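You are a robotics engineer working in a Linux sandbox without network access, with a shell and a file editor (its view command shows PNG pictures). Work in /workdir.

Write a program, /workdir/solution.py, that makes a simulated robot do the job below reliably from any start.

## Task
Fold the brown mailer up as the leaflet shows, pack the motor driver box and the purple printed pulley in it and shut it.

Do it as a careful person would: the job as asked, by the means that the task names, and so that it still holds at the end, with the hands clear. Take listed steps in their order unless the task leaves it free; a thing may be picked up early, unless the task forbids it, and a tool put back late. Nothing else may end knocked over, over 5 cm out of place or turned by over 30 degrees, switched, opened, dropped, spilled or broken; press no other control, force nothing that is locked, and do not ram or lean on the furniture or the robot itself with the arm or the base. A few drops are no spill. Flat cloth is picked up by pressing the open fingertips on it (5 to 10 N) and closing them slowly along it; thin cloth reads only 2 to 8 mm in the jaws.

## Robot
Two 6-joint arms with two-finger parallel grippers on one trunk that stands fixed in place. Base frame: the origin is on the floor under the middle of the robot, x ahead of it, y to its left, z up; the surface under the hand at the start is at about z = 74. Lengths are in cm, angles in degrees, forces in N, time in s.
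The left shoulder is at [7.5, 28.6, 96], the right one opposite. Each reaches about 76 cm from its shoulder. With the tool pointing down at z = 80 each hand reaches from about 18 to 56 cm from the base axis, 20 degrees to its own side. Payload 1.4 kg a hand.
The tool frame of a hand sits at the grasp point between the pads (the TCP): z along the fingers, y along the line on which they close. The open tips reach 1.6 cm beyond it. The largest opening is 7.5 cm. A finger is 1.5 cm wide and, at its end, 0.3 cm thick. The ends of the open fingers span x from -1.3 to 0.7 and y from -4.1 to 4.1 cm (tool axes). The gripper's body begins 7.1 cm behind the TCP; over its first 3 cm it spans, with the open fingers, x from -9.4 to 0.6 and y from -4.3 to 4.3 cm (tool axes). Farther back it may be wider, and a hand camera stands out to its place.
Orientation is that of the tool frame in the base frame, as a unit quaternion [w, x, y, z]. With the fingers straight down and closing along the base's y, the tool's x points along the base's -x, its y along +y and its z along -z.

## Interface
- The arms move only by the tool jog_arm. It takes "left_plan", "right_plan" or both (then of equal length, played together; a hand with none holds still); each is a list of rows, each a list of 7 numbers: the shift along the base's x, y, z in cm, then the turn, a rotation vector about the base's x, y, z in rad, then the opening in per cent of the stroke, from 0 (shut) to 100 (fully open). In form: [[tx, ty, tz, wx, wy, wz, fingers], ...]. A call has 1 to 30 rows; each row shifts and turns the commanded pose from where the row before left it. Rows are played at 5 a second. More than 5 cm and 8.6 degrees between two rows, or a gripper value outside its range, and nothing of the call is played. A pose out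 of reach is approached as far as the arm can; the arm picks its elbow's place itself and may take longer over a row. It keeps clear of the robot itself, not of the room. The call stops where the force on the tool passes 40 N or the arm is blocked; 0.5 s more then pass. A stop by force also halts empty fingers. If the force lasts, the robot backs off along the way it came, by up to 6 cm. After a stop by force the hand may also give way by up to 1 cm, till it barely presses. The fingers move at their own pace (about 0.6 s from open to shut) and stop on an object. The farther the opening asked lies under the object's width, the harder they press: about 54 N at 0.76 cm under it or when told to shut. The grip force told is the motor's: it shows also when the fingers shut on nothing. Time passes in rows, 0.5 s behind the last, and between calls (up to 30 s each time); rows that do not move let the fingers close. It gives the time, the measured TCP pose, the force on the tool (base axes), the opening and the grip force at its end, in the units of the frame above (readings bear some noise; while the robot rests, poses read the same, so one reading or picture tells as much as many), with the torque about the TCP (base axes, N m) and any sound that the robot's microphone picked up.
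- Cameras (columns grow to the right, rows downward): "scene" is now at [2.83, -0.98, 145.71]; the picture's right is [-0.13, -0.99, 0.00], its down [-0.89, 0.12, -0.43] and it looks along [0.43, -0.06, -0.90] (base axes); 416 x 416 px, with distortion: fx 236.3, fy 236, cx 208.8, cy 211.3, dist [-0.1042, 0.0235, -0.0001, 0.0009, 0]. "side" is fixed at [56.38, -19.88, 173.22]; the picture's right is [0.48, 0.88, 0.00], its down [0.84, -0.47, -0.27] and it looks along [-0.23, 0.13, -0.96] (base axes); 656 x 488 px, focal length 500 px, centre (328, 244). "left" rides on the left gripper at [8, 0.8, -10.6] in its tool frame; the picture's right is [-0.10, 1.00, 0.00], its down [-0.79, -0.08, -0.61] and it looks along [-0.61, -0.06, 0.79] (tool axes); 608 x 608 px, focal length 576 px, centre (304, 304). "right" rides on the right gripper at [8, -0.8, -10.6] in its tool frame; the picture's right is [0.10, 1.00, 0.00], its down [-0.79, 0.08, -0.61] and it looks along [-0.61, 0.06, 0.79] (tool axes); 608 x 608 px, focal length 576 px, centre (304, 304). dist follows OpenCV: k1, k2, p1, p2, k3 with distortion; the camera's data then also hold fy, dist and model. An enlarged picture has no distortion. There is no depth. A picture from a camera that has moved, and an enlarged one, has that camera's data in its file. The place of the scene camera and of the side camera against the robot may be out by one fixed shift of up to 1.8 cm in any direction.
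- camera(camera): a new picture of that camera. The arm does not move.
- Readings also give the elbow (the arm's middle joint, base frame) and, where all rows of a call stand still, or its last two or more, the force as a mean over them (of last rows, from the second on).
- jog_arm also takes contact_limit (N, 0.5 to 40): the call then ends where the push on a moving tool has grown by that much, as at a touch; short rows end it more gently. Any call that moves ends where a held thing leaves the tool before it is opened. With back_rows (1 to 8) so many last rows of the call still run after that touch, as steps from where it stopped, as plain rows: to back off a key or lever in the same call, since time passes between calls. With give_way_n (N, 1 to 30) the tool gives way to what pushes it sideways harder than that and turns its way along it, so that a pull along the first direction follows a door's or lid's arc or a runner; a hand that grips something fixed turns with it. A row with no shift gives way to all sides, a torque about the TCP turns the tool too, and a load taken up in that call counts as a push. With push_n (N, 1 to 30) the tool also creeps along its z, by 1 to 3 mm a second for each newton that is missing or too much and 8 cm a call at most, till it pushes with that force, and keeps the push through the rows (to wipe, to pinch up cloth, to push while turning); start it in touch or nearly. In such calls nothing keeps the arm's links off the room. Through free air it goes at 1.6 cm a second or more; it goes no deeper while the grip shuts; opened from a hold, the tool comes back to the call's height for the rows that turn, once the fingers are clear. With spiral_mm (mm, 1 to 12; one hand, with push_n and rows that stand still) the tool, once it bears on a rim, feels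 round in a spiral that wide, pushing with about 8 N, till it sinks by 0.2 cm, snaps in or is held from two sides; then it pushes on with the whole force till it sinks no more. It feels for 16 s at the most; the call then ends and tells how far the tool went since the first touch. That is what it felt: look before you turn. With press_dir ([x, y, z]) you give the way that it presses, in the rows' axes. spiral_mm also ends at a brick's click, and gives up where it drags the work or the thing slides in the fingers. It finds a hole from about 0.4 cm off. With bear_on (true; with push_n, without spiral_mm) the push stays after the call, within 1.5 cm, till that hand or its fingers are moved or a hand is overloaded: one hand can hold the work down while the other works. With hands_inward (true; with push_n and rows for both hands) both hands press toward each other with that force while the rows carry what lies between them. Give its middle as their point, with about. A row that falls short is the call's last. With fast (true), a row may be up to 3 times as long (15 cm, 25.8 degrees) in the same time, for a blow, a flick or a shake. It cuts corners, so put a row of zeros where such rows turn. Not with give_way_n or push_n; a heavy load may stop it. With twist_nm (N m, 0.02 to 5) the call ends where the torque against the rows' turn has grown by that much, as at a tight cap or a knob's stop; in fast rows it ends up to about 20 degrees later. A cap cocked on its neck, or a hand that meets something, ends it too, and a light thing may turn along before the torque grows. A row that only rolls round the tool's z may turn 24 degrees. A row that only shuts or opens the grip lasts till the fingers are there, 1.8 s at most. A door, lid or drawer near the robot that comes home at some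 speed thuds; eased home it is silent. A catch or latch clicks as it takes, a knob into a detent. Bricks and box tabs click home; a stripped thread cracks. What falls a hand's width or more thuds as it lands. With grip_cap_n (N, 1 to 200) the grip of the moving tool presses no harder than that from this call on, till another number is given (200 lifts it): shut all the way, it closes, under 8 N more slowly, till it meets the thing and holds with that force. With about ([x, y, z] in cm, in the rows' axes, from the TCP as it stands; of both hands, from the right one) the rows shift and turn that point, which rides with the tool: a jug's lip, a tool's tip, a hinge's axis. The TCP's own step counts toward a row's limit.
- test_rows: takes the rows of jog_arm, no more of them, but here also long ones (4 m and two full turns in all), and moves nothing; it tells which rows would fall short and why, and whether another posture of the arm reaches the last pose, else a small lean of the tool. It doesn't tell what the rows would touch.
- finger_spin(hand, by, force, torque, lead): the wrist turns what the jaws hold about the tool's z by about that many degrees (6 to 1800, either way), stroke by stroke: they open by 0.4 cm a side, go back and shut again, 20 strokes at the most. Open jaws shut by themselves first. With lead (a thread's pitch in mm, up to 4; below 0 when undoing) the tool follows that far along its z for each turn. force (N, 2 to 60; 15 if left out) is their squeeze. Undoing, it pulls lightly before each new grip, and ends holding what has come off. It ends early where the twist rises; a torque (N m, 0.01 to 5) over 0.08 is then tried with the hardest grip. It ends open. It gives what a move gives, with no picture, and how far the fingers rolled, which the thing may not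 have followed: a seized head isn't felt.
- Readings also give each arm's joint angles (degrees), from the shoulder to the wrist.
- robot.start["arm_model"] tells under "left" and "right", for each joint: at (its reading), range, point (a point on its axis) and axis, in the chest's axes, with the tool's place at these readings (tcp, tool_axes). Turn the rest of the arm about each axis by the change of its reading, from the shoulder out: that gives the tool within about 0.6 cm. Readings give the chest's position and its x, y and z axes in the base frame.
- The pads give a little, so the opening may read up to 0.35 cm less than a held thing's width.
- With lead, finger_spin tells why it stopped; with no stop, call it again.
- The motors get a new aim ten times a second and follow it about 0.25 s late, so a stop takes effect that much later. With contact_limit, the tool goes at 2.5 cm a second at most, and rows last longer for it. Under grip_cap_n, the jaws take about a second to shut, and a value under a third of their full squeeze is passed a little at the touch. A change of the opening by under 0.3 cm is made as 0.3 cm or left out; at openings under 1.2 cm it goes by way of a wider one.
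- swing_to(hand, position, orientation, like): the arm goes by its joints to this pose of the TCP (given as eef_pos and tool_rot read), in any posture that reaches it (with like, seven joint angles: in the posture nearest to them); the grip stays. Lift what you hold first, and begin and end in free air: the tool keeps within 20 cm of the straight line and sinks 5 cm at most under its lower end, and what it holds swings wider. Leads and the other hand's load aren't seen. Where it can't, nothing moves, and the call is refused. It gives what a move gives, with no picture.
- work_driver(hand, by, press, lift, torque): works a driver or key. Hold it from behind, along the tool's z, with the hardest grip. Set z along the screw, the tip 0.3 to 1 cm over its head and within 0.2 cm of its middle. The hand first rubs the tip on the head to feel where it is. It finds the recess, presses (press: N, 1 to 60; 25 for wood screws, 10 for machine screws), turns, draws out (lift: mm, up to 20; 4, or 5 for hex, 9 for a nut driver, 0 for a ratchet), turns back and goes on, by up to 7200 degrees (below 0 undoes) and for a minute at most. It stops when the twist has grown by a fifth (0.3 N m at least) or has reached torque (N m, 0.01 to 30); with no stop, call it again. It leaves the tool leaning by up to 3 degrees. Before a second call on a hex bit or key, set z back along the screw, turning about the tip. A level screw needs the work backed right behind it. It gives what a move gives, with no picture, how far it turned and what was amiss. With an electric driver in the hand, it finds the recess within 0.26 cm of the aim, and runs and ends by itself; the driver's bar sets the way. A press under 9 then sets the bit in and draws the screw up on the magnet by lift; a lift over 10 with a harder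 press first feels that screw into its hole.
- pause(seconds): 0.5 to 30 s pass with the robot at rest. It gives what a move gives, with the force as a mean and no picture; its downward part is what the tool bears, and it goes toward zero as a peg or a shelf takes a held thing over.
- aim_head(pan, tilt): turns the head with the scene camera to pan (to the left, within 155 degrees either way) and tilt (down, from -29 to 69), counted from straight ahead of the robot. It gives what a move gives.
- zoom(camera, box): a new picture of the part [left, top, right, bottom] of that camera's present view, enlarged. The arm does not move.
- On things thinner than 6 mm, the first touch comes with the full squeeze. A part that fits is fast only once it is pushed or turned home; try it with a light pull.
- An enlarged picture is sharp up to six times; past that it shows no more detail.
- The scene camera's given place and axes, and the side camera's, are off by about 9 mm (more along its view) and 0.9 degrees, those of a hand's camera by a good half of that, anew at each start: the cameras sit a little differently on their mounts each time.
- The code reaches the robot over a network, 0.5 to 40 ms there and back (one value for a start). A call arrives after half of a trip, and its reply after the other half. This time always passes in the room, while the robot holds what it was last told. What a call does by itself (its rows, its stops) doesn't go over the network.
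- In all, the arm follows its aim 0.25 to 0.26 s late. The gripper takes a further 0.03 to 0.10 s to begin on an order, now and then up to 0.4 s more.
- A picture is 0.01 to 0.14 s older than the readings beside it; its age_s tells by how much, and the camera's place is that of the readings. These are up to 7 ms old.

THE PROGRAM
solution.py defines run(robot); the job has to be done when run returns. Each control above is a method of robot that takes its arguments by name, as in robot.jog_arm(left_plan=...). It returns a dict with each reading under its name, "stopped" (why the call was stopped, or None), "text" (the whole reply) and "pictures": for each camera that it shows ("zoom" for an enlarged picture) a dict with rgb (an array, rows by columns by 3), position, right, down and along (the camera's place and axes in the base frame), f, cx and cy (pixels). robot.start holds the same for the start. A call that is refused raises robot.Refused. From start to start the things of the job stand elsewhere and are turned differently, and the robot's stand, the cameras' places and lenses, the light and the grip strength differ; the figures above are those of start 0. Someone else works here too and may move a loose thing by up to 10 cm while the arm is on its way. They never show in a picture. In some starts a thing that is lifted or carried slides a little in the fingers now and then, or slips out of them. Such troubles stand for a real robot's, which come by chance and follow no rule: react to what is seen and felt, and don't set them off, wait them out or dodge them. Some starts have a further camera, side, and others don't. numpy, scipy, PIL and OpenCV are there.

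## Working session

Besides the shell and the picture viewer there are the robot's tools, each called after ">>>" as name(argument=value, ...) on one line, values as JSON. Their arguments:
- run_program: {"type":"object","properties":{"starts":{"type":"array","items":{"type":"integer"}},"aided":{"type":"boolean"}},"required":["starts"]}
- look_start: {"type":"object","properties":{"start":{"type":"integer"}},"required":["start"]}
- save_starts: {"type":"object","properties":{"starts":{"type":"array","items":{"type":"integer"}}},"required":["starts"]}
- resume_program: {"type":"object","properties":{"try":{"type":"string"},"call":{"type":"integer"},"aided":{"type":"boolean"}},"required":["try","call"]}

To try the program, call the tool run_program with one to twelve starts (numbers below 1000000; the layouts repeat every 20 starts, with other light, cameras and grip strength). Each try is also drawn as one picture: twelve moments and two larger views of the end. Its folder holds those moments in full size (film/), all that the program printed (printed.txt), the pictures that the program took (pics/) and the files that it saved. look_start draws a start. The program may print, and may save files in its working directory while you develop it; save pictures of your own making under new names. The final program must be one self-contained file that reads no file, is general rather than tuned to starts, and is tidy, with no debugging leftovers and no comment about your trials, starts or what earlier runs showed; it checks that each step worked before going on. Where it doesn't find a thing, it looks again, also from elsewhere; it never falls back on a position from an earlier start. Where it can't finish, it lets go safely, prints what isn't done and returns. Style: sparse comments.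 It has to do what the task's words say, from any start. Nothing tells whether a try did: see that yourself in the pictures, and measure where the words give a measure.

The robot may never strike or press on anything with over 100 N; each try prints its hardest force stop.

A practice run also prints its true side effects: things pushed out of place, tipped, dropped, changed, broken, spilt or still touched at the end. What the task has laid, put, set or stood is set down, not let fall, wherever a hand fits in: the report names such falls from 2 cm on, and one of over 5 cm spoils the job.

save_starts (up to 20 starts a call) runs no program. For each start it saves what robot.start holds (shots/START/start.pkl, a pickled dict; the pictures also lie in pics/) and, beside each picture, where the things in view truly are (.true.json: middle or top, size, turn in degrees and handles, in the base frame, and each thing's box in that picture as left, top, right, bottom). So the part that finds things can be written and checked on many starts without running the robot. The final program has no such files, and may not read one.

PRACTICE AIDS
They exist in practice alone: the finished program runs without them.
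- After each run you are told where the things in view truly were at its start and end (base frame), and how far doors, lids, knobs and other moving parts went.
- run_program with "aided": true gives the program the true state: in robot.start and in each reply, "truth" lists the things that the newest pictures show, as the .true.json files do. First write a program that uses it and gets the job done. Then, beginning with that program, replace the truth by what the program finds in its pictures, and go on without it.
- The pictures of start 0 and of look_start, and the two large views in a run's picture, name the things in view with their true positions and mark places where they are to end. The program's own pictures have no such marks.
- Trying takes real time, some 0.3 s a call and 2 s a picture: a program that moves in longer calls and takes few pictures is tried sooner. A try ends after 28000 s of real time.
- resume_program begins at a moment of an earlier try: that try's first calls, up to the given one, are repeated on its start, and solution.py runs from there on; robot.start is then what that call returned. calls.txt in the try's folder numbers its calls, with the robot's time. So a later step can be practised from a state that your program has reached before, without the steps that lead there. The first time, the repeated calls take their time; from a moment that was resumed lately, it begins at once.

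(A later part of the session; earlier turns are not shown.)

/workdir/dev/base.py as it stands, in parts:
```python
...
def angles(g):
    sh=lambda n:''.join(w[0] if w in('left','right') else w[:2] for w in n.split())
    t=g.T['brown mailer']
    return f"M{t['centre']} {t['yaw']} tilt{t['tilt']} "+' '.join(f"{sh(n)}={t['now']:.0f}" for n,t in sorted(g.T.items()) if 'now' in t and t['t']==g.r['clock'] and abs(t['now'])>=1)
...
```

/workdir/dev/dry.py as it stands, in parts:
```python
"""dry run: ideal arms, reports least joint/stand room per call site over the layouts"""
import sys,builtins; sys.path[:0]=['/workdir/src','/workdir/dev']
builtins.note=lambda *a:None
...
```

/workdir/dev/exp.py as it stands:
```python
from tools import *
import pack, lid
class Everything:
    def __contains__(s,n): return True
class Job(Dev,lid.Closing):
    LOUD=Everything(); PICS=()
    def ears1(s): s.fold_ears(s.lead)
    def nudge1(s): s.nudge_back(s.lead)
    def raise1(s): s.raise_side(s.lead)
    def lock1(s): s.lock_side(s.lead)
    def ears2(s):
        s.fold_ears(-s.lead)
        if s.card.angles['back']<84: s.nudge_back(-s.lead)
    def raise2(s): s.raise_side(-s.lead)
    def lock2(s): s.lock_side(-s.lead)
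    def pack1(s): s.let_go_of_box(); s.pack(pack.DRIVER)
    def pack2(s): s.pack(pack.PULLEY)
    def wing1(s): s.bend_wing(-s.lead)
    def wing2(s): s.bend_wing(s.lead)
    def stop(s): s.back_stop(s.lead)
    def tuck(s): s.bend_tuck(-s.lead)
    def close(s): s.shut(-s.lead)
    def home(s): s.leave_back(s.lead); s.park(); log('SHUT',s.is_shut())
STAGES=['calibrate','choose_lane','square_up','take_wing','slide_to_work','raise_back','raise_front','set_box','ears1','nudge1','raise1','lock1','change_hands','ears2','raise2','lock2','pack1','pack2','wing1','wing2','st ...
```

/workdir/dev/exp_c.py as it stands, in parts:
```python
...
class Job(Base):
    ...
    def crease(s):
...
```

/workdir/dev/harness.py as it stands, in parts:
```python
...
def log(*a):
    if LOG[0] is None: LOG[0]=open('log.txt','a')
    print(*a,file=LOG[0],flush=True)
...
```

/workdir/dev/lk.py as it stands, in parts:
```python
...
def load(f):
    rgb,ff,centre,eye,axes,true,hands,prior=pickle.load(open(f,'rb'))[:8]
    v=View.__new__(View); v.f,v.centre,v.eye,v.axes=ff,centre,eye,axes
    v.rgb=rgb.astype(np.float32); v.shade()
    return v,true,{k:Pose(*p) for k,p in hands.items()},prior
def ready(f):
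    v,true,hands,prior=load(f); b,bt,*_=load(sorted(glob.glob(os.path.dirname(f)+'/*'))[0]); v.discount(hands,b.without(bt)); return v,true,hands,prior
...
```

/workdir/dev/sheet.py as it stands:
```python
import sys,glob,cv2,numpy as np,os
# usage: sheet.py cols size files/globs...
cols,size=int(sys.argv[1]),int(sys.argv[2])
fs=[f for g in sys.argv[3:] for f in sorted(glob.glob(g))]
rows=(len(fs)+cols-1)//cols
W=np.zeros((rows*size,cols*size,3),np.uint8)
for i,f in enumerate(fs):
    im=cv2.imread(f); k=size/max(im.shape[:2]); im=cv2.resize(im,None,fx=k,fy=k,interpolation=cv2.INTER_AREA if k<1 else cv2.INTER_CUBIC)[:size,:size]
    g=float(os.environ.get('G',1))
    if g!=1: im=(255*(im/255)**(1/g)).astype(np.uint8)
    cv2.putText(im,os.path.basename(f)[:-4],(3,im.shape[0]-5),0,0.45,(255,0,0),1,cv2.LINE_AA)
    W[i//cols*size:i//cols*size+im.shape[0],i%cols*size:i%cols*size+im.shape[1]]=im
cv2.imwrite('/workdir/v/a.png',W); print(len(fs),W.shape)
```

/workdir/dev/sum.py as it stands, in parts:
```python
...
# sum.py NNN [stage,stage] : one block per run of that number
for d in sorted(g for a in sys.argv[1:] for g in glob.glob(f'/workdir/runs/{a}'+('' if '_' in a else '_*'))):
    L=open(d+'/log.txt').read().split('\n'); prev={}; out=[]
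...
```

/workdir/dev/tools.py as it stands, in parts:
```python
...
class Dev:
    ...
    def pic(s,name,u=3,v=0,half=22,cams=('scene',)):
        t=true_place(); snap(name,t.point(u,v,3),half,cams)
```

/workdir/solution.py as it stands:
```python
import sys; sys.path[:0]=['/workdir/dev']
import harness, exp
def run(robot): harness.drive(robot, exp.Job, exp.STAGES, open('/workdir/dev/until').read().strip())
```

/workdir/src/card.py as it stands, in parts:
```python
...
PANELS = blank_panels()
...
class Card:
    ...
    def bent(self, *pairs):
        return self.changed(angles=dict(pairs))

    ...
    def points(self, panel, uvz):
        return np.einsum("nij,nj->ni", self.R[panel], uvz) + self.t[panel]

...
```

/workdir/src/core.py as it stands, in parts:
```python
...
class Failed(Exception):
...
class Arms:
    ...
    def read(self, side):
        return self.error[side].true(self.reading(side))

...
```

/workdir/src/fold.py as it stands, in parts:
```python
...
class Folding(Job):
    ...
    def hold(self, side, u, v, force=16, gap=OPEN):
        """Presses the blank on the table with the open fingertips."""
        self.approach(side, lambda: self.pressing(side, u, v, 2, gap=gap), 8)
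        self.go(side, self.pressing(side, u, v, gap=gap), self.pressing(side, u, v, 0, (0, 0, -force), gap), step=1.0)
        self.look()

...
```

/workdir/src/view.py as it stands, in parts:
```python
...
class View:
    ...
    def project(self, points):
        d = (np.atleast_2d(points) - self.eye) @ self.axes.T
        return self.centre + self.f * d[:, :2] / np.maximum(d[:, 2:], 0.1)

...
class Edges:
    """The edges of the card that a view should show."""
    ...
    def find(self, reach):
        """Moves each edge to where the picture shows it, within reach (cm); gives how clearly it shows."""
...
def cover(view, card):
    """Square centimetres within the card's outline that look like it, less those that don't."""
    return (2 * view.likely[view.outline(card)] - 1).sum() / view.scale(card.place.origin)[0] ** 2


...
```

```bash
cd /workdir/runs; for d in 083_* 084_* 085_*; do python3 - $d <<'E'
import sys,re
L=open(sys.argv[1]+'/log.txt').read().split('\n')
for i,l in enumerate(L):
    if '=raise1' in l:
        a=dict(re.findall(r'(\w+)=(-?\d+)',l)); s='L' if int(a.get('Louter',0))>50 else 'R'
        m=L[i+2]; n=L[i+3]
        f=lambda m:' '.join(x for x in re.findall(r'(?:back|top|inner|front|lid)=\d+',m))
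        print(sys.argv[1][2:].replace('start',''),s,'b',a.get('back'),'lid',a.get('lid'),'f',a.get('front'),'be',a.get(s+'be'),'w',a.get(s+'wing'),'|',f(m),*re.findall(r' (e\S+) r\S+ (F\S+)',m)[0],'|',f(n))
E
done
```

```text
3_1 L b 85 lid None f 89 be 88 w None | inner=13 top=64 e0.4,-0.3,0.8 F1,1,3 | inner=35 top=95
3_12 L b 88 lid 4 f 88 be 88 w None | inner=12 top=75 e0.3,0.1,0.1 F1,1,4 | inner=37 top=100
3_18 R b 84 lid None f 88 be 88 w None | inner=12 top=77 e0.2,-0.0,-0.0 F-4,-4,2 | inner=40 top=95
3_2 R b 85 lid 2 f 89 be 88 w None | inner=13 top=70 e0.3,-0.0,0.5 F0,-1,3 | inner=35 top=98
3_3 L b 85 lid None f 88 be 88 w None | inner=13 top=70 e0.3,-0.0,0.4 F0,1,3 | inner=36 top=98
3_4 L b 84 lid None f 89 be 87 w None | inner=13 top=64 e0.5,-0.1,0.9 F-0,1,3 | inner=40 top=92
4_11 R b 85 lid None f 89 be 88 w None | inner=12 top=72 e0.4,-0.2,0.3 F0,-2,2 | inner=38 top=96
4_13 R b 87 lid None f 89 be 88 w None | inner=12 top=74 e0.3,0.4,0.2 F1,-1,3 | inner=37 top=99
4_5 L b 77 lid 5 f 89 be 86 w None | inner=19 top=63 lid=2 e0.3,0.2,0.5 F-0,2,4 | inner=73 top=65
4_7 L b 84 lid None f 89 be 88 w None | inner=13 top=70 e0.2,0.0,0.5 F1,1,3 | inner=44 top=91
4_9 R b 83 lid None f 89 be 87 w None | inner=13 top=68 e0.1,-0.1,0.7 F-0,-2,4 | inner=48 top=90
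5_0 R b 87 lid 13 f 89 be 88 w None | back=81 inner=12 top=52 e2.4,-0.9,1.4 F-0,-7,5 | inner=80 top=65
5_10 R b 84 lid None f 89 be 88 w None | inner=12 top=72 e0.4,-0.1,0.4 F-0,-1,2 | inner=39 top=95
5_15 R b 84 lid None f 89 be 88 w None | inner=13 top=70 e0.2,-0.1,0.5 F0,-2,2 | inner=42 top=92
5_16 L b 85 lid None f 88 be 88 w None | inner=13 top=70 e0.6,0.2,0.4 F1,1,3 | inner=36 top=97
5_17 R b 82 lid None f 91 be 87 w None | inner=14 top=61 e-0.1,0.2,1.1 F-3,-1,4 | inner=56 top=75
5_19 L b 83 lid None f 89 be 88 w None | inner=12 top=70 e0.5,0.1,0.3 F-4,5,2 | inner=46 top=90
5_8 L b 84 lid None f 90 be 88 w None | inner=12 top=73 e0.3,0.1,0.2 F4,1,0 | inner=44 top=93
```

```bash
cd /workdir/runs; for d in 085_start0 085_start8; do sed -n '/CK take_wing/,/CK raise_back/p' $d/log.txt | grep -E 'press_|slide_' | sed -E 's/ r[-0-9,]+ F/ F/; s/[LR]be=\S+ //g' | cut -c1-130; echo; done; sed -n '/CK slide_to/,/CK raise_back/p' 084_start6/log.txt | sed -E 's/ r[-0-9,]+ F/ F/; s/[LR]be=\S+ //g' | cut -c1-130 | head -14
```

```text
97 slide_112: M29.4,-7.4,-4 back=68 lid=6 Rwing=40 | r 8.0,-9.3,12.2 e0.8,-0.3,0.4 F5,-1,-4 w0.2 f+/Rwing*@1
98 slide_113: M29.4,-7.4,-3 back=34 lid=16 | r 13.5,-9.6,8.9 e0.1,-0.4,-0.2 F-5,-2,2 w0.2 f+/Rwing*@2 f-/Rwing*@1
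100 slide_115: M29.7,-6.6,-6 | l 2.0,18.8,8.5 e0.1,0.0,-0.1 F2,-1,-2 w7.5 
101 slide_118: M34.3,-6.6,-4 | r 13.7,-9.4,9.2 e-0.1,-0.1,-0.0 F-6,1,1 w0.2 f+/Rwing*@2 f-/Rwing0.1@2
102 slide_120: M34.5,-6.4,-2 back=31 lid=5 Rwing=26 | r 15.2,-9.9,7.3 e0.1,0.1,0.2 F-7,2,1 w0.2 f+/Rwing0.1@2 f-/Rwing*@1
103 slide_121: back=28 | r 15.3,-9.9,7.3 e0.3,0.0,0.2 F-1,0,1 w4.0 
104 slide_122: | r 14.9,-15.1,10.2 e0.2,0.1,0.2 F-4,3,-0 w4.0 
105 look slide_to_work d0.1 y-0 q0.95
106 =slide_to_work: M34.5,-6.4,-2 back=28? lid=5 Rwing=24 
CK slide_to_work call 106 clock 135 real 23
111 press_135: | r 22.6,-16.9,6.6 e0.1,0.2,0.3 F-9,3,2 w0.0 
112 press_136: M34.5,-6.4,-2 z1.0 t5 back=79 Louter=2 lid=13 | r 7.2,-5.5,18.0 e1.1,-0.2,-0.1 F0,-0,1 w0.0 f+/tuck0.1@2 f-/tuck0.1
113 press_137: M34.5,-6.4,-2 back=108 Louter=-0 lid=26 | r -1.8,-4.8,12.1 e-0.4,0.2,0.8 F-2,-0,1 w0.0 f+/lid*@0 f-/lid*@0
114 press_138: back=131 lid=14 | r 1.7,-3.0,4.8 e0.2,0.1,0.8 F-5,-4,4 w0.0 f+/back*@0 f+/lid0.0@0 f-/back*@0 f-/lid*@0
115 press_140: back=140 | r 1.0,-3.0,4.0 e1.4,1.3,2.3 F-1,-1,12 w0.0 f+/back*@0 f+/lid*@0 f-/back*@0 f-/lid*@0
116 press_140: back=144 | r 0.7,-3.1,3.7 e2.4,2.0,3.3 F-1,-1,18 w0.0 f+/back*@0 f+/lid*@0 f-/back*@0 f-/lid*@0
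117 press_140: back=147 | r 0.4,-3.1,3.3 e2.9,2.6,3.8 F-1,-1,21 w0.0 f+/back*@0 f+/lid*@0 f-/back*@0 f-/lid*@0
118 press_140: back=150 | r 0.3,-3.1,3.1 e3.4,3.0,4.2 F-1,-1,25 w0.0 f+/back*@0 f+/lid*@0 f-/back*@0 f-/lid*@0
119 press_140: back=152 | r -0.0,-3.2,2.8 e3.8,3.4,4.4 F-2,-1,26 w0.0 f+/back*@0 f+/lid*@0 f-/back0.2@0 f-/lid*@0
120 press_140: back=156 | r -0.4,-3.4,2.1 e4.2,4.0,4.4 F0,-1,26 w0.0 f+/back*@0 f+/lid*@0 f-/lid*@1
121 press_144: back=92 | r 11.4,-17.0,17.5 e0.1,0.1,0.2 F-4,1,-0 w0.0 

95 slide_112: back=74 Lwing=38 | l 7.4,9.0,11.9 e0.3,-0.1,0.0 F4,-2,-6 w0.2 f+/Lwing*@1
96 slide_113: M29.3,6.9,1 back=39 lid=11 | l 13.1,9.2,8.8 e-0.4,0.2,-0.4 F-4,1,2 w0.2 f+/Lwing*@2 f-/Lwing*@2
98 slide_115: | r 2.2,-18.8,8.4 e0.1,0.1,-0.2 F2,1,-0 w7.5 
99 slide_118: M32.9,6.1,6 Lwing=35 | l 13.2,9.3,9.0 e-0.5,-0.2,-0.1 F-4,-1,0 w0.2 f+/Lwing*@2 f-/Lwing0.1@1
100 slide_120: M33.4,5.9,6 back=34 Lwing=26 lid=2 | l 14.8,9.5,7.1 e-0.2,-0.3,-0.0 F-5,-2,1 w0.2 f+/Lwing0.2@3 f-/Lwing*@2
101 slide_121: back=30 | l 14.8,9.5,7.1 e-0.2,-0.3,-0.1 F-2,-1,1 w4.0 
102 slide_122: | l 14.2,14.9,9.4 e-0.4,-0.1,-0.6 F-2,-2,-1 w4.0 
103 look slide_to_work d0.1 y1 q0.95
104 =slide_to_work: M33.4,5.9,6 back=30? Lwing=24 
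CK slide_to_work call 104 clock 129 real 23
109 press_135: | l 22.3,16.9,6.1 e-0.3,-0.3,0.0 F1,1,0 w0.0 
110 press_136: M33.4,5.8,6 z1.3 t6 back=84 lid=8 Router=3 | l 6.5,5.3,17.7 e0.5,-0.1,-0.4 F6,-0,0 w0.0 f+/tuck*@2 f-/tuck*@2
111 press_137: M33.4,5.9,6 back=118 Router=-0 | l -1.1,4.5,11.7 e0.2,-0.4,0.4 F3,-0,0 w0.0 f+/lid*@0 f-/lid*@0
112 press_138: back=132 lid=1 | l 1.7,2.8,4.7 e0.1,-0.3,0.7 F-3,4,4 w0.0 f+/back*@0 f+/lid0.1@0 f-/back*@-0 f-/lid*@0
113 press_140: back=140 | l 1.1,2.8,4.1 e1.5,-1.6,2.5 F-0,-1,14 w0.0 f+/back*@0 f+/lid0.1@0 f-/back*@0 f-/lid*@0
114 press_140: back=145 | l 0.7,2.9,3.7 e2.4,-2.5,3.6 F-0,-0,20 w0.0 f+/back*@0 f+/lid0.1@0 f-/back*@-0 f-/lid*@0
115 press_140: back=148 | l 0.5,2.9,3.5 e2.9,-3.0,4.1 F-1,1,24 w0.0 f+/back*@0 f+/lid0.1@0 f-/back*@-0 f-/lid*@0
116 press_140: back=151 | l 0.2,3.1,3.0 e3.2,-3.3,4.3 F-0,1,26 w0.0 f+/back*@0 f+/lid*@0 f-/back*@0 f-/lid*@0
117 press_140: back=154 | l -0.0,3.2,2.5 e3.7,-3.8,4.4 F-1,0,27 w0.0 f+/back*@0 f+/lid*@0 f-/back0.1@0 f-/lid*@0
118 press_140: back=161 | l -0.4,3.3,1.8 e4.2,-4.5,4.4 F-0,-0,26 w0.0 f+/back*@0 f+/lid*@0 f-/back0.1@0 f-/lid*@0
119 press_144: back=92 | l 11.1,17.1,17.2 e-0.2,-0.1,-0.2 F-1,-2,-1 w0.0 

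CK slide_to_work call 108 clock 133 real 25
110 look hold d0.2 y0 q0.90 lid-2/4
111 hold14: | r -0.8,-18.9,0.3 e2.5,1.8,2.5 F1,0,13 w7.5 f+/T-0.1 f+/Rinner*@0 f-/T-0.1 f-/Rinner*@0
112 look hold d0.2 y0 q0.91 lid-3/4
113 press_135: | l 22.5,17.3,6.4 e-0.1,0.1,0.3 F-0,-0,-0 w0.0 
114 press_136: back=23 | l 6.1,5.7,18.0 e0.1,0.3,-0.2 F6,-0,-1 w0.0 
115 press_137: | l -1.4,5.4,11.4 e0.0,0.2,0.1 F2,0,0 w0.0 
116 press_138: | l 1.2,3.5,4.1 e-0.2,0.3,0.1 F-3,3,1 w0.0 
117 press_140: | l -0.5,4.8,1.8 e0.1,0.2,0.3 F4,-2,-1 w0.0 
118 press_144: | l 11.3,17.3,17.5 e-0.0,0.2,0.2 F-6,-1,-1 w0.0 
119 releas19: M34.0,3.2,3 | r -1.0,-18.8,4.5 e-0.2,0.1,0.2 F0,0,-2 w7.5 
121 look raise_back d0.2 y-0 q0.88 Lbear-29/-0 Rbear-29/0
122 look raise_back d0.2 y-0 q0.89 Lbear-29/-0 Rbear-29/0
124 look hold d0.2 y-0 q0.88 Lbear-29/-0 Rbear-29/0
```

```bash
cd /workdir; cat > dev/exp_p.py <<'E'
from exp import *
import exp
class Job(exp.Job):
    def raise_back(s):
        side=s.lead; s.hold(-side,0,19); rest=s.card.angles['back']; log(rest)
        def pose(angle, radius, v, behind, angles, force=0.0):
            at = (WALL_U + radius * cos(angle) + behind * sin(angle), v, THICK / 2 + radius * sin(angle) - behind * cos(angle))
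            return s.at(side, at, angles, force=(0, 0, -force))
        for w in ((rest,18,17,3.5,(0,50,20)),(rest,18,10,3.5,(0,50,20)),(rest,18,7.5,3.5,(0,50,20)),(rest,18,5.2,3.5,(0,50,20)),(40,18.1,5.2,3,(0,50,18)),(50, 18.3, 5.2, 2.5, (0, 50, 15)),(60, 18.3, 5.2, 2, (0, 50, 12)), (70, 18.5, 5.2, 1.5, (0, 48, 10))):
            s.go(side,pose(*w),step=2.5); s.pic('p',18,6,14,('scene','left'))
        raise Failed('x')
E
cat solution.py; sed -i 's/import harness, exp$/import harness, exp_p as exp/' solution.py; cat solution.py
```

```text
import sys; sys.path[:0]=['/workdir/dev']
import harness, exp
def run(robot): harness.drive(robot, exp.Job, exp.STAGES, open('/workdir/dev/until').read().strip())
import sys; sys.path[:0]=['/workdir/dev']
import harness, exp_p as exp
def run(robot): harness.drive(robot, exp.Job, exp.STAGES, open('/workdir/dev/until').read().strip())
```

>>> resume_program(try="084_start6", call=108, aided=true)

```text
start 6: the program ran to its end; ended at 145 s after 28 calls; force stops 0; side effects: post box right inner is still touched; picture: runs/086_start6/film.png
truly, at the start (base frame, cm): brown mailer middle [28.8, 10.2, 74.1], turned -84.0 degrees; motor driver box middle [44.9, 31.9, 74.9], turned -161.0 degrees; brown mailer inside top [29.2, 10.2, 74.3], turned -84.0 degrees; purple printed pulley middle [45.0, -22.1, 74.8], turned 141.0 degrees; brown mailer left back ear middle [35.7, 22.4, 74.1], turned to 0.0 degrees (shut 90.0, open 0.0); brown mailer left inner wall middle [26.7, 28.9, 74.1], turned to 0.0 degrees (shut 90.0, open 0.0); brown mailer left wall top middle [27.0, 25.7, 74.1], turned to 0.0 degrees (shut 90.0, open 0.0); brown mailer left outer wall middle [27.4, 22.4, 74.1], turned to -0.0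 degrees (shut 90.0, open 0.0); brown mailer right outer wall middle [30.1, -2.0, 74.1], turned to -0.0 degrees (shut 90.0, open 0.0); brown mailer left lid wing middle [44.1, 22.3, 74.1], turned to 0.0 degrees (shut 90.0, open 0.0); brown mailer right wall top middle [30.5, -5.3, 74.1], turned to 0.0 degrees (shut 90.0, open 0.0); brown mailer right front ear middle [21.9, -2.0, 74.1], turned to -0.0 degrees (shut 90.0, open 0.0); brown mailer right inner wall middle [30.9, -8.5, 74.1], turned to 0.0 degrees (shut 90.0, open 0.0); brown mailer right back ear middle [38.2, -0.2, 74.1], turned to 0.0 degrees (shut 90.0, open 0.0); brown mailer front wall middle [20.5, 9.3, 74.1], turned to 0.0 degrees (shut 90.0, open 0.0); brown mailer left front ear middle [19.3, 20.6, 74.1], turned to -0.0 degrees (shut 90.0, open 0.0)
truly, at the end (base frame, cm): brown mailer middle [34.0, 3.1, 74.1], turned -87.0 degrees; motor driver box middle [44.9, 31.9, 74.9], turned -161.0 degrees; brown mailer inside top [34.4, 3.2, 74.3], turned -87.0 degrees; purple printed pulley middle [45.0, -22.1, 74.8], turned 141.0 degrees; brown mailer right inner wall middle [35.1, -15.6, 74.1], turned to 0.1 degrees (shut 90.0, open 0.0); brown mailer right wall top middle [34.9, -12.4, 74.1], turned to -0.1 degrees (shut 90.0, open 0.0); brown mailer right outer wall middle [34.7, -9.1, 74.2], turned to 0.0 degrees (shut 90.0, open 0.0); brown mailer right front ear middle [26.5, -8.7, 74.2], turned to 1.2 degrees (shut 90.0, open 0.0); brown mailer right back ear middle [42.6, -7.7, 75.3], turned to 0.1 degrees (shut 90.0, open 0.0); brown mailer left lid wing middle [48.5, 14.2, 79.6], turned to 23.3 degrees (shut 90.0, open 0.0); brown mailer lid middle [49.5, 4.1, 78.8], turned to 3.0 degrees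 (shut 90.0, open 0.0); brown mailer tuck flap middle [56.5, 4.5, 82.3], turned to 0.1 degrees (shut 90.0, open 0.0); brown mailer left back ear middle [41.3, 15.0, 75.3], turned to 0.0 degrees (shut 90.0, open 0.0); brown mailer right lid wing middle [50.1, -6.3, 78.9], turned to 0.1 degrees (shut 90.0, open 0.0); brown mailer back wall middle [42.1, 3.6, 75.3], turned to 23.5 degrees (shut 90.0, open 0.0); brown mailer front wall middle [25.7, 2.7, 74.2], turned to 0.5 degrees (shut 90.0, open 0.0)
truly, parts that move: brown mailer left back ear turns from 90 (shut) to 0 (open) degrees: 0 at the start, 0 to 0 on the way, 0 at the end; brown mailer left inner wall turns from 90 (shut) to 0 (open) degrees: 0 at the start, 0 to 0 on the way, -0 at the end; brown mailer left wall top turns from 90 (shut) to 0 (open) degrees: 0 at the start, 0 to 0.1 on the way, 0.1 at the end; brown mailer left outer wall turns from 90 (shut) to 0 (open) degrees: -0 at the start, -0 to -0 on the way, 0 at the end; brown mailer right outer wall turns from 90 (shut) to 0 (open) degrees: -0 at the start, -0 to 2.1 on the way, 0 at the end; brown mailer left lid wing turns from 90 (shut) to 0 (open) degrees: 0 at the start, 0 to 47.1 on the way, 23.3 at the end; brown mailer right wall top turns from 90 (shut) to 0 (open) degrees: 0 at the start, -0.1 to 1.1 on the way, -0.1 at the end; brown mailer right front ear turns from 90 (shut) to 0 (open) degrees: -0 at the start, -0 to 1.9 on the way, 1.2 at the end
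```

```bash
cd /workdir; d=$(ls -d runs/086*); cut -c1-140 $d/log.txt; python3 dev/sheet.py 4 330 $(ls $d/s/*c.png | sed -n 3,6p) $(ls $d/s/*l.png | sed -n 3,6p)
```

```text
resumed after slide_to_work 108
110 look hold d0.2 y-0 q0.90 lid-2/4
111 hold14: M34.0,3.1,3 back=26? Lwing=23 lid=4 | r -0.8,-18.9,0.3 e2.5,1.8,2.5 r5,-5,1 F1,-1,14 w7.5 f+/T-0.1 f+/Rinner*@0 f-/T-0.1 f-/Rinn
112 look hold d0.2 y0 q0.91 lid-3/4
30.00654735850246
113 raise_10: | l 22.6,17.3,6.4 e0.0,0.1,0.3 r-0,0,-0 F5,1,-0 w0.0 
116 raise_10: | l 22.4,10.4,5.8 e-0.2,0.3,-0.3 r-0,1,-0 F-1,1,0 w0.0 
119 raise_10: | l 22.5,7.9,6.1 e-0.1,0.3,-0.1 r-0,1,-0 F-2,1,0 w0.0 
122 raise_10: | l 22.4,5.6,6.2 e-0.1,0.3,0.1 r-0,0,-0 F1,0,-0 w0.0 f+/tuck0.3@3 f-/tuck*@3
125 raise_10: back=33 | l 21.1,5.7,9.0 e0.0,0.4,-0.5 r0,1,1 F-2,0,-3 w0.0 f+/tuck*@3 f-/tuck*@2
128 raise_10: M34.0,3.1,3 z0.8 t4 back=39 | l 19.3,5.8,12.3 e0.3,0.5,-0.2 r1,0,1 F3,-0,-1 w0.0 f+/tuck*@1 f-/tuck*@1
131 raise_10: M34.0,3.1,3 back=24 | l 16.3,5.6,14.7 e0.2,0.3,-0.2 r0,1,1 F-4,-0,-2 w0.0 
134 raise_10: | l 13.1,5.6,17.0 e0.1,0.2,-0.1 r-0,1,0 F6,1,-1 w0.0 
FAIL raise_back11 Failed('x')
136 error: 
8 (660, 1320, 3)
```

View /workdir/v/a.png

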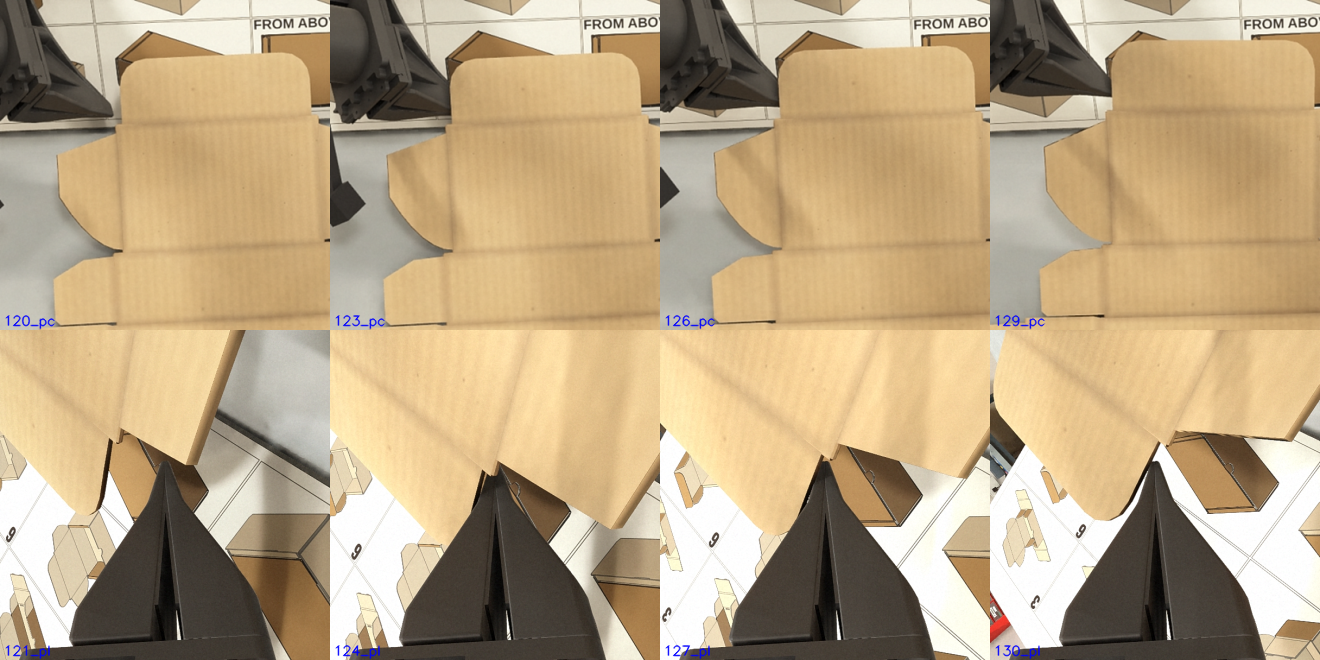

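```bash
cd /workdir/runs; cat > ../dev/est.py <<'E'
import sys,glob,pickle
sys.path[:0]=['/workdir/src','/workdir/dev']
from job import *
# est.py 'run glob' tag which crease...
cs=[(c[1:],{'L':1,'R':-1}[c[0]]) if c[0] in 'LR' else c for c in sys.argv[4:]]
for d in sorted(glob.glob('/workdir/runs/'+sys.argv[1])):
    fs=sorted(glob.glob(d+f'/v/*_{sys.argv[2]}.pkl'))
    fs=fs if sys.argv[3]=='all' else fs[int(sys.argv[3]):][:1]
    out=[]
    for f in fs:
        P=pickle.load(open(f,'rb')); out.append(' '.join(f"{P[8].angles[c]:.0f}/{P[5].angles[c]:.0f}" for c in cs))
    if out: print(d.split('/')[-1][2:].replace('start',''),' ; '.join(out),end=' | ')
print()
E
python3 ../dev/est.py '08[345]_*' raise_back -1 back lid; python3 ../dev/est.py '08[345]_*' raise_front -1 back lid;  sed -n '/CK raise_back/,/CK set_box/p' 085_start0/log.txt | sed -E 's/ r[-0-9,]+ F/ F/; s/[LR]be=\S+ //g' | cut -c1-110
```

```text
3_1 90/90 2/1 | 3_12 92/92 4/4 | 3_18 92/90 0/1 | 3_2 92/91 2/2 | 3_3 92/92 2/1 | 3_4 90/90 2/2 | 4_11 92/91 1/1 | 4_13 92/91 -0/1 | 4_5 81/80 1/1 | 4_6 24/24 2/3 | 4_7 91/91 3/1 | 4_9 90/89 2/1 | 5_0 93/92 13/14 | 5_10 92/91 1/1 | 5_15 90/90 1/1 | 5_16 92/92 0/1 | 5_17 92/91 1/2 | 5_19 91/91 1/1 | 5_8 92/92 2/1 | 
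3_1 84/84 2/1 | 3_12 84/83 3/3 | 3_18 84/85 -0/-0 | 3_2 83/83 3/1 | 3_3 84/84 2/0 | 3_4 83/84 3/1 | 4_11 83/84 2/0 | 4_13 82/82 -0/1 | 4_5 83/80 -1/1 | 4_7 84/85 2/1 | 4_9 85/86 2/0 | 5_0 82/83 14/13 | 5_10 84/84 1/-0 | 5_15 84/84 1/-0 | 5_16 84/83 -0/1 | 5_17 84/84 0/-1 | 5_19 83/83 0/0 | 5_8 85/86 1/-0 | 
CK raise_back call 126 clock 171 real 47
127 raise_171: | r -0.3,-14.2,15.2 e0.2,-0.2,0.0 F3,1,0 w6.0 
128 raise_172: | r 2.9,-9.8,11.1 e0.0,-0.2,0.1 F-2,0,3 w6.0 
129 raise_173: M34.6,-6.4,-2 | r 2.8,-9.6,11.1 e0.0,-0.1,0.0 F-2,-0,-0 w0.2 f+/Rwing*@2 f-/Rwing0.1@2
130 raise_186: M36.0,-5.7,-5 z1.3 t10 back=76 lid=9 Rwing=31 | r 8.4,-9.4,11.2 e0.5,0.3,0.5 F-6,1,0 w0.2 f-/Rw
131 raise_188: M36.4,-5.4,-6 z2.8 t27 Rwing=34 | r 11.5,-9.3,10.0 e0.5,0.4,0.6 F-2,1,-0 w0.2 f+/Rwing*@1 f-/Rw
132 look raise_front d0.1 y1 q0.74
133 raise_188: M37.2,-5.2,-5 z3.5 t37 Rwing=38 | r 13.1,-9.4,8.7 e0.2,0.1,0.3 F0,0,1 w0.2 f+/Rwing*@2 f-/Rwing
134 look raise_front d0.3 y1 q0.75 Rbear-29/-14
136 raise_193: M37.2,-5.2,-5 z3.6 t37 | l -5.5,6.0,7.5 e-0.3,0.2,-0.0 F-1,2,1 w7.5 
137 raise_194: M37.6,-5.4,-5 z3.8 t41 back=80 front=21 | l -3.8,5.7,8.9 e0.4,-0.3,0.8 F-0,0,3 w0.2 f+/front*@2
138 raise_202: M36.8,-5.1,-6 z0.3 t3 back=85 front=86 lid=16 Rwing=28 | l -5.6,5.6,2.4 e0.3,-0.1,0.3 F-1,-2,4 
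139 raise_203: M36.7,-5.0,-6 back=82 | l -5.6,5.6,1.8 e1.6,-1.4,1.3 F2,-2,4 w0.2 f+/front*@2 f+/Lfear*@5 f-/fr
140 look raise_front d0.1 y0 q0.91
141 raise_206: M36.8,-5.0,-6 back=87 lid=13 Rwing=-19 | r 5.1,-9.5,11.4 e0.2,0.0,-0.0 F2,0,-1 w0.2 f+/Rwing*@2
142 raise_207: M36.8,-4.9,-6 back=83 Rwing=-1 | r 5.6,-9.8,11.3 e0.2,-0.0,-0.0 F3,-0,1 w0.2 f+/Rwing*@2 f-/Rwi
143 raise_208: | r 5.6,-9.8,11.3 e0.2,-0.0,-0.1 F1,1,-0 w4.0 
144 raise_209: | r 5.0,-14.7,16.0 e0.0,-0.0,-0.3 F-1,2,-2 w4.0 
145 look raise_front d0.2 y1 q0.93
146 =raise_front: M36.8,-4.9,-6 back=83 front=87 lid=13 
CK raise_front call 146 clock 203 real 52
147 steady12: M37.3,-7.3,0 | l -5.8,5.4,1.9 e0.2,0.1,0.5 F-1,3,2 w0.2 f+/front*@2 f+/Lfear0.1@5 f-/front0.2@3 
148 steady12: | l -5.8,5.6,1.8 e1.5,-1.2,1.9 F0,1,8 w0.2 f+/front*@2 f+/Lfear*@5 f-/front0.2@3 f-/Lfear0.3@5
149 look settle d0.2 y1 q0.94
150 =set_box: M37.3,-7.3,0 back=82 front=88 lid=13 
CK set_box call 150 clock 206 real 7
```

```bash
cd /workdir/runs; sed -n '/CK wing1/,/CK wing2/p' 084_start11/log.txt | sed -E 's/ r[-0-9,]+ F/ F/; s/[LR]be=\S+ //g' | cut -c1-170; python3 ../dev/est.py '08[345]_*' squeeze_wing all Lwing Rwing
```

```text
CK wing1 call 350 clock 494 real 114
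352 look hold_front d0.2 y0 q0.88
353 hold_f23: M35.2,-0.8,1 | l -5.5,4.4,3.5 e0.0,0.0,0.2 F1,1,1 w3.0 
354 hold_f24: | l -5.5,4.5,3.4 e0.1,0.1,0.1 F-0,1,1 w0.3 f+/front*@1 f-/front0.0@2
355 hold_f31: M35.0,-0.6,0 | l -5.4,4.5,3.4 e0.6,-1.0,0.8 F1,-3,4 w0.3 f+/front*@1 f-/front*@1
356 look hold_front d0.2 y1 q0.85
357 crease47: | r 4.8,-16.9,10.2 e-0.3,0.0,-0.3 F-2,0,-0 w4.0 
358 crease48: | r 5.1,-10.9,10.5 e0.0,-0.0,-0.0 F2,1,-1 w4.0 
359 crease49: Rwing=-1 | r 5.1,-10.8,10.5 e-0.0,0.1,-0.1 F0,-1,0 w0.2 f+/Rwing*@2 f-/Rwing0.2@2
360 crease50: M35.0,-0.4,-1 Rwing=97 | r 2.5,-7.7,10.5 e-0.1,0.3,0.0 F3,1,0 w0.2 f+/Rwing*@2 f-/Rwing0.1@2
361 crease51: M35.1,-0.3,0 Rwing=51 | r 3.0,-10.0,10.4 e0.0,0.2,-0.1 F-3,-2,-1 w0.2 f+/Rwing*@2 f-/Rwing*@2
362 crease52: Rwing=47 | r 2.9,-10.0,10.4 e-0.0,0.2,-0.1 F0,0,-0 w3.0 
363 crease53: M35.0,-0.3,0 | r -0.9,-13.0,10.3 e-0.1,0.3,-0.1 F0,1,2 w3.0 
364 look crease_wing d0.3 y1 q0.86
365 squeez62: | r 6.2,-15.7,10.7 e-0.3,0.1,-0.2 F-4,2,0 w6.0 
366 squeez63: M35.1,-0.3,0 Rwing=124 | r 3.5,-6.0,10.3 e-0.0,-0.6,-0.7 F2,-2,-0 w3.6 f+/lid*@2 f+/tuck*@5 f+/Rwing*@3 f-/Rwing*@0
367 squeez64: M35.1,-0.2,0 Rwing=164 | r 4.4,-4.4,10.5 e0.2,-0.5,-0.4 F-1,-2,-1 w1.4 f+/lid*@2 f+/tuck*@6 f+/Rwing*@4
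368 squeez65: Rwing=70 | r 4.8,-14.2,10.8 e-0.2,0.1,-0.2 F-2,0,1 w6.0 
369 look squeeze_wing d0.4 y2 q0.79 Rwing88/70
370 leave_36: M35.0,-0.2,0 | l -5.4,4.5,3.4 e0.0,0.0,0.0 F-2,-0,-1 w0.3 f+/front0.0@1 f-/front*@1
371 leave_37: | l -5.4,4.5,3.4 e0.0,0.0,0.0 F0,-1,-0 w2.5 
372 leave_38: | l -4.2,21.0,11.7 e-0.1,0.1,-0.2 F-2,-1,-1 w2.5 
373 =wing2: M35.0,-0.2,0 back=89? front=90? Lfe=90 Linner=99 Lwing=90 Louter=90 Ltop=80 Rfe=90 Rinner=99 Rwing=70 Router=90 Rtop=80 
CK wing2 call 373 clock 531 real 104
3_1 0/1 86/87 ; 90/90 86/87 | 3_2 88/89 0/0 ; 88/89 89/90 | 3_3 0/1 87/88 ; 85/88 87/88 | 4_11 89/90 0/1 ; 89/90 88/70 | 4_13 86/88 0/1 ; 86/88 67/68 ; 86/88 91/94 | 4_7 0/1 86/87 ; 90/90 86/87 | 4_9 88/88 0/1 ; 88/88 87/88 | 5_10 86/87 0/1 ; 86/87 86/86 | 5_15 88/88 0/1 ; 88/88 88/88 | 5_16 0/1 89/88 ; 67/69 89/88 ; 90/93 89/88 | 5_19 0/0 86/87 ; 89/91 86/87 | 5_8 0/0 89/88 ; 85/88 89/88 | 
```

```bash
cd /workdir; python3 dev/lk.py 3 440 '084_start11/v/369*' '084_start13/v/*squeeze*' | tail -1; cat src/view.py | sed -n '95,185p'
```

```text
(416, 416, 3)
        spread = np.einsum("ni,ni->n", view.project(P + 0.1 * out) - pixel, way) / (0.1 * view.scale(P))
        way *= np.sign(spread)[:, None]
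        bent = np.einsum("ni,ni->n", normals[RIM_PANEL], normals[RIM_BEYOND]) < cos(35)
        keep = np.flatnonzero(view.holds(pixel) & ((RIM_BEYOND < 0) | bent) & (np.abs(spread) > 0.08))
        gap = 0.4 / np.linalg.norm(P[keep] - view.eye, axis=1)
        front = card.hits(view.eye, P[keep] - 0.15 * out[keep])
        front[np.arange(len(keep)), RIM_PANEL[keep]] = np.inf
        keep = keep[front.min(1) > 1 - gap]
        beside = P[keep] + 0.1 * (way[keep] @ view.axes[:2])
        behind = card.hits(view.eye, beside)
        behind[np.arange(len(keep)), RIM_PANEL[keep]] = np.inf
        self.free = np.isinf(behind.min(1))
        self.panel, self.local, self.pixel, self.way = RIM_PANEL[keep], local[keep], pixel[keep], way[keep]
        self.scale, self.view = view.scale(P[keep]), view

    def strengths(self, offsets):
        """How much the picture looks like each edge at these offsets (cm) across it."""
        at = self.pixel[:, None] + self.way[:, None] * (self.scale[:, None] * offsets)[..., None]
        step = 1.6 * self.way[:, None]
        inner, outer = sample(self.view.brown, at - step), sample(self.view.brown, at + step)
        shade = sample(self.view.light, at - step) - sample(self.view.light, at + step)
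        outline = np.maximum(inner - outer, inner * np.clip(shade, 0, 0.6) / 0.6)
        overlap = inner * np.clip(np.abs(shade), 0, 0.25) / 0.25
        return np.where(self.free[:, None], outline, 0.7 * overlap) * self.view.holds(at)

    def find(self, reach):
        """Moves each edge to where the picture shows it, within reach (cm); gives how clearly it shows."""
        offsets = np.linspace(-reach, reach, 2 * int(min(reach * self.scale.max(), 40)) + 3)
        strength = self.strengths(offsets)
        rating = cv2.GaussianBlur((strength * np.exp(-0.5 * (offsets / reach) ** 2)).astype(np.float32), (5, 1), 1.0)
        best = rating.argmax(1)
        self.found = self.pixel + self.way * (self.scale * offsets[best])[:, None]
        self.weight = np.clip((strength[np.arange(len(best)), best] - 0.15) / 0.35, 0, 1)
        return self.weight

    def misfit(self, view, card):
        d = view.project(card.points(self.panel, self.local)) - self.found
        return self.weight * np.einsum("ni,ni->n", d, self.way) / self.scale


def fit(model, start, spread, reaches, guess=None, trust=0.0):
    """Fits the numbers that `model` turns into (view, card) pairs; `spread` tells how far each may be off `start`."""
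    spread = vec(*spread)
    x, unit = np.zeros(len(start)) if guess is None else (guess - start) / spread, np.eye(len(start))
    for reach in reaches:
        edges = [Edges(view, card) for view, card in model(start + x * spread)]
        for e in edges:
            e.find(reach)

        def misfit(x):
            return np.concatenate([e.misfit(*pair) for e, pair in zip(edges, model(start + x * spread))])

        off, step, prior = misfit(x), np.zeros(len(x)), (0.12 * reach) ** 2 + trust
        slope = np.array([(misfit(x + 0.01 * d) - off) / 0.01 for d in unit])
        for _ in range(5):
            weighted = slope / (1 + ((off + step @ slope) / (0.25 * reach)) ** 2)
            step = -np.linalg.solve(weighted @ slope.T + prior * unit, weighted @ off + prior * x)
        x = x + step
    shown = np.concatenate([Edges(view, card).find(0.15) for view, card in model(start + x * spread)] + [[0]])
    return start + x * spread, shown.mean()


def cover(view, card):
    """Square centimetres within the card's outline that look like it, less those that don't."""
    return (2 * view.likely[view.outline(card)] - 1).sum() / view.scale(card.place.origin)[0] ** 2


def follow(view, card, spreads, slide=1.0):
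    """Fits the card's place, and the creases in `spreads`, to a view; also gives how clearly its edges show there."""
    spread = vec(slide, slide, 3 * slide, *spreads.values())

    def model(x):
        return card.changed(x[:3], {name: card.angles[name] + by for name, by in zip(spreads, x[3:])})

    x = np.zeros(len(spread))
    for size in (0.7, 0.7, 0.35):
        for way in np.diag(spread):
            tries = x + np.outer(vec(0, -1, 1, -2, 2) * size, way)
            x = max(tries, key=lambda t: cover(view, model(t)) - 2 * np.sum((t / spread) ** 2))
    x, quality = fit(lambda x: [(view, model(x))], np.zeros(len(x)), spread, (1.0, 0.7, 0.5, 0.35, 0.25), x, 0.1)
    return model(x), quality


def gauge(view, card, crease):
    """The angle at which a crease best explains the view; where little shows, the one it has."""
    def rating(by):
        bent = card.changed(angles={crease: card.angles[crease] + by})
        return cover(view, bent) + 1.5 * (Edges(view, bent).find(0.2) - 0.6).sum() - 2 * min((by / 8) ** 2, 2)

    lowest = -36 if "ear" in crease[0] else -4
    return card.angles[crease] + max((by for by in range(-132, 100, 4) if lowest <= card.angles[crease] + by < 110), key=rating)
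```

View /workdir/v/a.png

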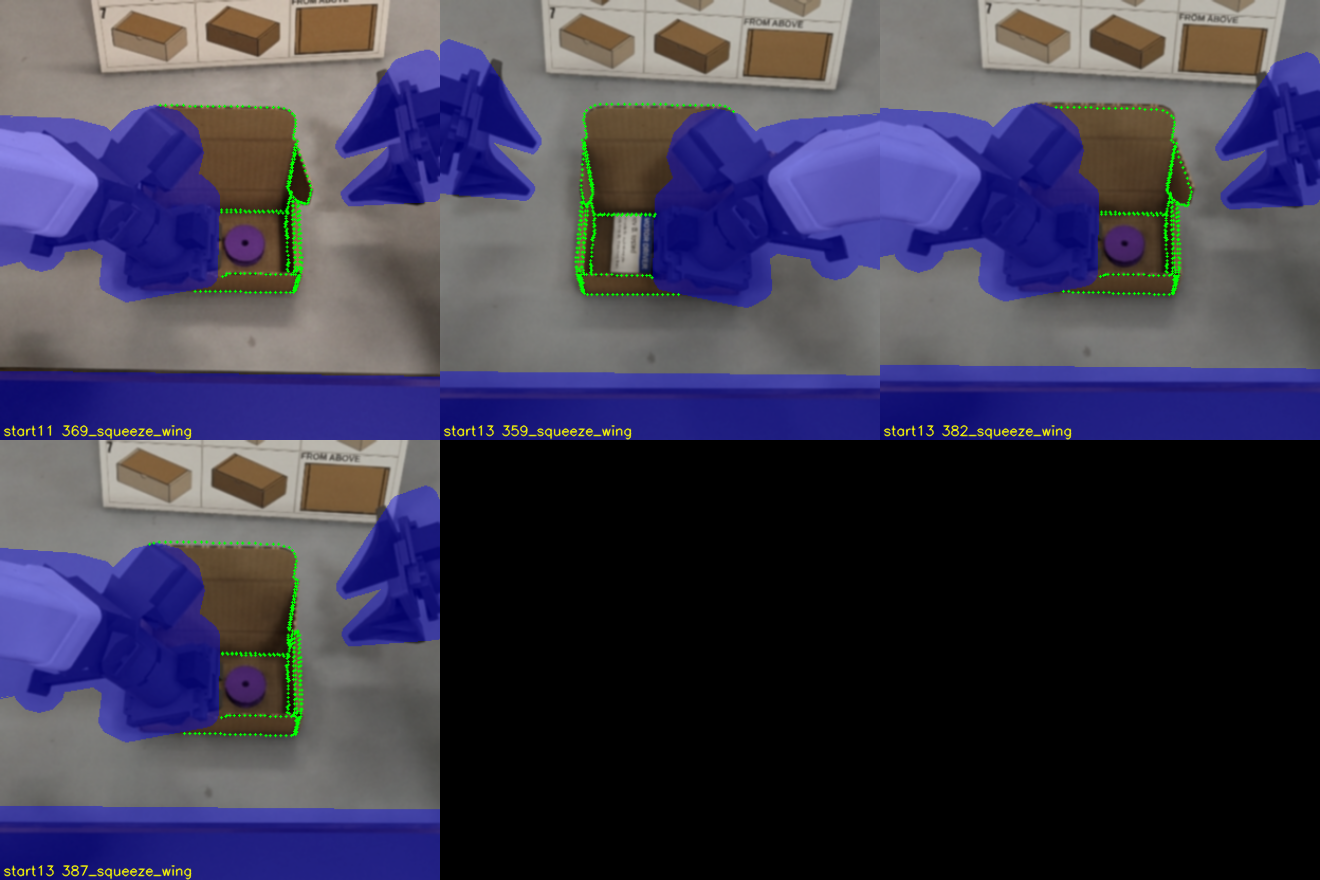

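```bash
cd /workdir; sed -n '1,92p' src/view.py; cat > dev/lk5.py <<'E'
from lk import *
for f in glob.glob('/workdir/runs/084_start11/v/369*')+glob.glob('/workdir/runs/084_start13/v/382*'):
    v,true,hands,prior=ready(f); est=pickle.load(open(f,'rb'))[8]; cr=('wing',-1)
    for c in (est,true):
        print([f"{a}:{cover(v,c.bent((cr,a)))-cover(v,c.bent((cr,88))):.1f},{1.5*((Edges(v,c.bent((cr,a))).find(0.2)-0.6).sum()-(Edges(v,c.bent((cr,88))).find(0.2)-0.6).sum()):.1f}" for a in (60,64,68,72,76,80,84,92)])
    p=v.project(true.points(np.array([list(PANELS).index(cr)]),np.array([[17.,-11.5,0]])))[0].astype(int); print(v.rgb[p[1],p[0]],v.brown[p[1],p[0]],v.likely[p[1],p[0]])
E
cd dev; python3 lk5.py
```

```text
from card import *


class View:
    """A picture without distortion, with the place of its camera."""

    def __init__(self, picture):
        self.f, self.centre = picture["f"], vec(picture["cx"], picture["cy"]) - 0.5
        self.eye = vec(*picture["position"])
        u, _, vt = np.linalg.svd(np.array([picture["right"], picture["down"], picture["along"]], float))
        self.axes = u @ vt
        self.rgb = cv2.GaussianBlur(np.asarray(picture["rgb"], np.float32), (0, 0), 0.9)
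        self.shade()

    def shade(self):
        self.hidden = np.zeros(self.rgb.shape[:2], np.uint8)
        r, g, b = np.moveaxis(self.rgb, -1, 0)
        brown = np.clip(((r - b) / (r + 20) - 0.1) / 0.18, 0, 1)
        self.brown = brown * np.clip((0.1 - np.abs((g - b) / (r + 20) - 0.6 * (r - b) / (r + 20))) / 0.04, 0, 1)
        self.light, self.likely = np.log(r + g + 30), self.brown

    def moved(self, shift, turn):
        other = copy.copy(self)
        other.eye, other.axes = self.eye + shift, self.axes @ Rotation.from_rotvec(turn).as_matrix().T
        return other

    def project(self, points):
        d = (np.atleast_2d(points) - self.eye) @ self.axes.T
        return self.centre + self.f * d[:, :2] / np.maximum(d[:, 2:], 0.1)

    def on_plane(self, pixels, z):
        pixels = np.atleast_2d(pixels)
        d = np.c_[(pixels - self.centre) / self.f, np.ones(len(pixels))] @ self.axes
        return self.eye + d * ((z - self.eye[2]) / d[:, 2:])

    def scale(self, points):
        """Pixels to the centimetre at these points."""
        return self.f / np.maximum((np.atleast_2d(points) - self.eye) @ self.axes[2], 1.0)

    def overhead(self, image, middle, n, cell):
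        """An image of this view as it lies on the level plane through `middle`: rows along x, columns along y."""
        grid = np.mgrid[-n:n + 1, -n:n + 1, :1].reshape(3, -1).T * cell + middle
        pixels = self.project(grid).reshape(2 * n + 1, -1, 2)
        return (sample(image, pixels) * self.holds(pixels)).astype(np.float32)

    def outline(self, card):
        shape = np.zeros_like(self.hidden)
        for outline in card.outlines():
            cv2.fillPoly(shape, [np.round(self.project(outline) * 16).astype(np.int32)], 1, shift=4)
        return shape > 0

    def discount(self, hands, backdrop):
        """Marks what tells nothing of the card: what the arms and the robot's beam cover, and what is brown without it."""
        for side, pose in hands.items():
            for centres, radius in arm_shapes(side, pose):
                if ((centres - self.eye) @ self.axes[2]).min() > 5:
                    ring = np.array([(cos(a), sin(a)) for a in range(0, 360, 30)]) * (radius + 0.5)
                    points = self.project(centres)[:, None] + self.scale(centres)[:, None, None] * ring
                    cv2.fillConvexPoly(self.hidden, cv2.convexHull(points.reshape(-1, 2).astype(np.int32)), 1)
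        pixels = np.moveaxis(np.indices(self.hidden.shape)[::-1], 0, -1)
        self.hidden[self.on_plane(pixels.reshape(-1, 2), 96)[:, 0].reshape(self.hidden.shape) < 14.4] = 1
        on_table = self.on_plane(pixels.reshape(-1, 2), TABLE)
        behind = sample(backdrop.likely, backdrop.project(on_table).reshape(pixels.shape)) if backdrop else 0
        self.likely = np.where(self.hidden, 0.5, self.brown * (1 - behind / 2))

    def without(self, card):
        """Leaves the card out of what is brown, so that the view can serve as a backdrop."""
        self.likely = cv2.dilate(self.brown * (1 - cv2.dilate(self.outline(card).astype(np.uint8), np.ones((7, 7)))), np.ones((3, 3)))
        return self

    def holds(self, pixels, margin=2):
        within = ((pixels > margin) & (pixels < vec(*self.rgb.shape[1::-1]) - 1 - margin)).all(-1)
        column, row = np.moveaxis(pixels * within[..., None], -1, 0).astype(int)
        return within & (self.hidden[row, column] == 0)


def sample(image, pixels):
    pixels = pixels.astype(np.float32)
    return cv2.remap(image, pixels[..., 0], pixels[..., 1], cv2.INTER_LINEAR, borderMode=cv2.BORDER_REPLICATE)


class Edges:
    """The edges of the card that a view should show."""

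    def __init__(self, view, card):
        normals = card.R[:, :, 2]
        face = np.sign(np.einsum("ij,ij->i", normals, view.eye - card.t))
        local = np.c_[RIM_AT, face[RIM_PANEL] * THICK / 2]
        P = card.points(RIM_PANEL, local)
        out = np.einsum("nij,nj->ni", card.R[RIM_PANEL][:, :, :2], RIM_OUT)
        along = np.cross(normals[RIM_PANEL], out)
        pixel = view.project(P)
['60:-2.1,-7.5', '64:-0.5,1.0', '68:0.4,-0.1', '72:-0.4,-7.3', '76:-1.5,-7.6', '80:-1.3,-5.3', '84:-0.7,-4.0', '92:0.5,-7.2']
['60:-2.0,-14.1', '64:-1.0,-2.2', '68:0.5,2.0', '72:-0.1,0.3', '76:-1.3,-4.3', '80:-1.0,-5.3', '84:-0.6,-0.9', '92:0.6,-3.4']
[46. 28. 15.] 0.37878808 0.37878808
['60:3.9,12.3', '64:5.9,18.0', '68:7.5,19.0', '72:6.9,11.0', '76:5.3,4.3', '80:3.4,2.6', '84:1.6,0.1', '92:-1.2,0.2']
['60:7.2,15.3', '64:8.8,18.6', '68:8.0,13.6', '72:6.2,1.6', '76:4.5,-0.0', '80:2.8,-5.7', '84:1.3,-3.0', '92:-1.0,3.8']
[66. 47. 27.] 1.0 1.0
```

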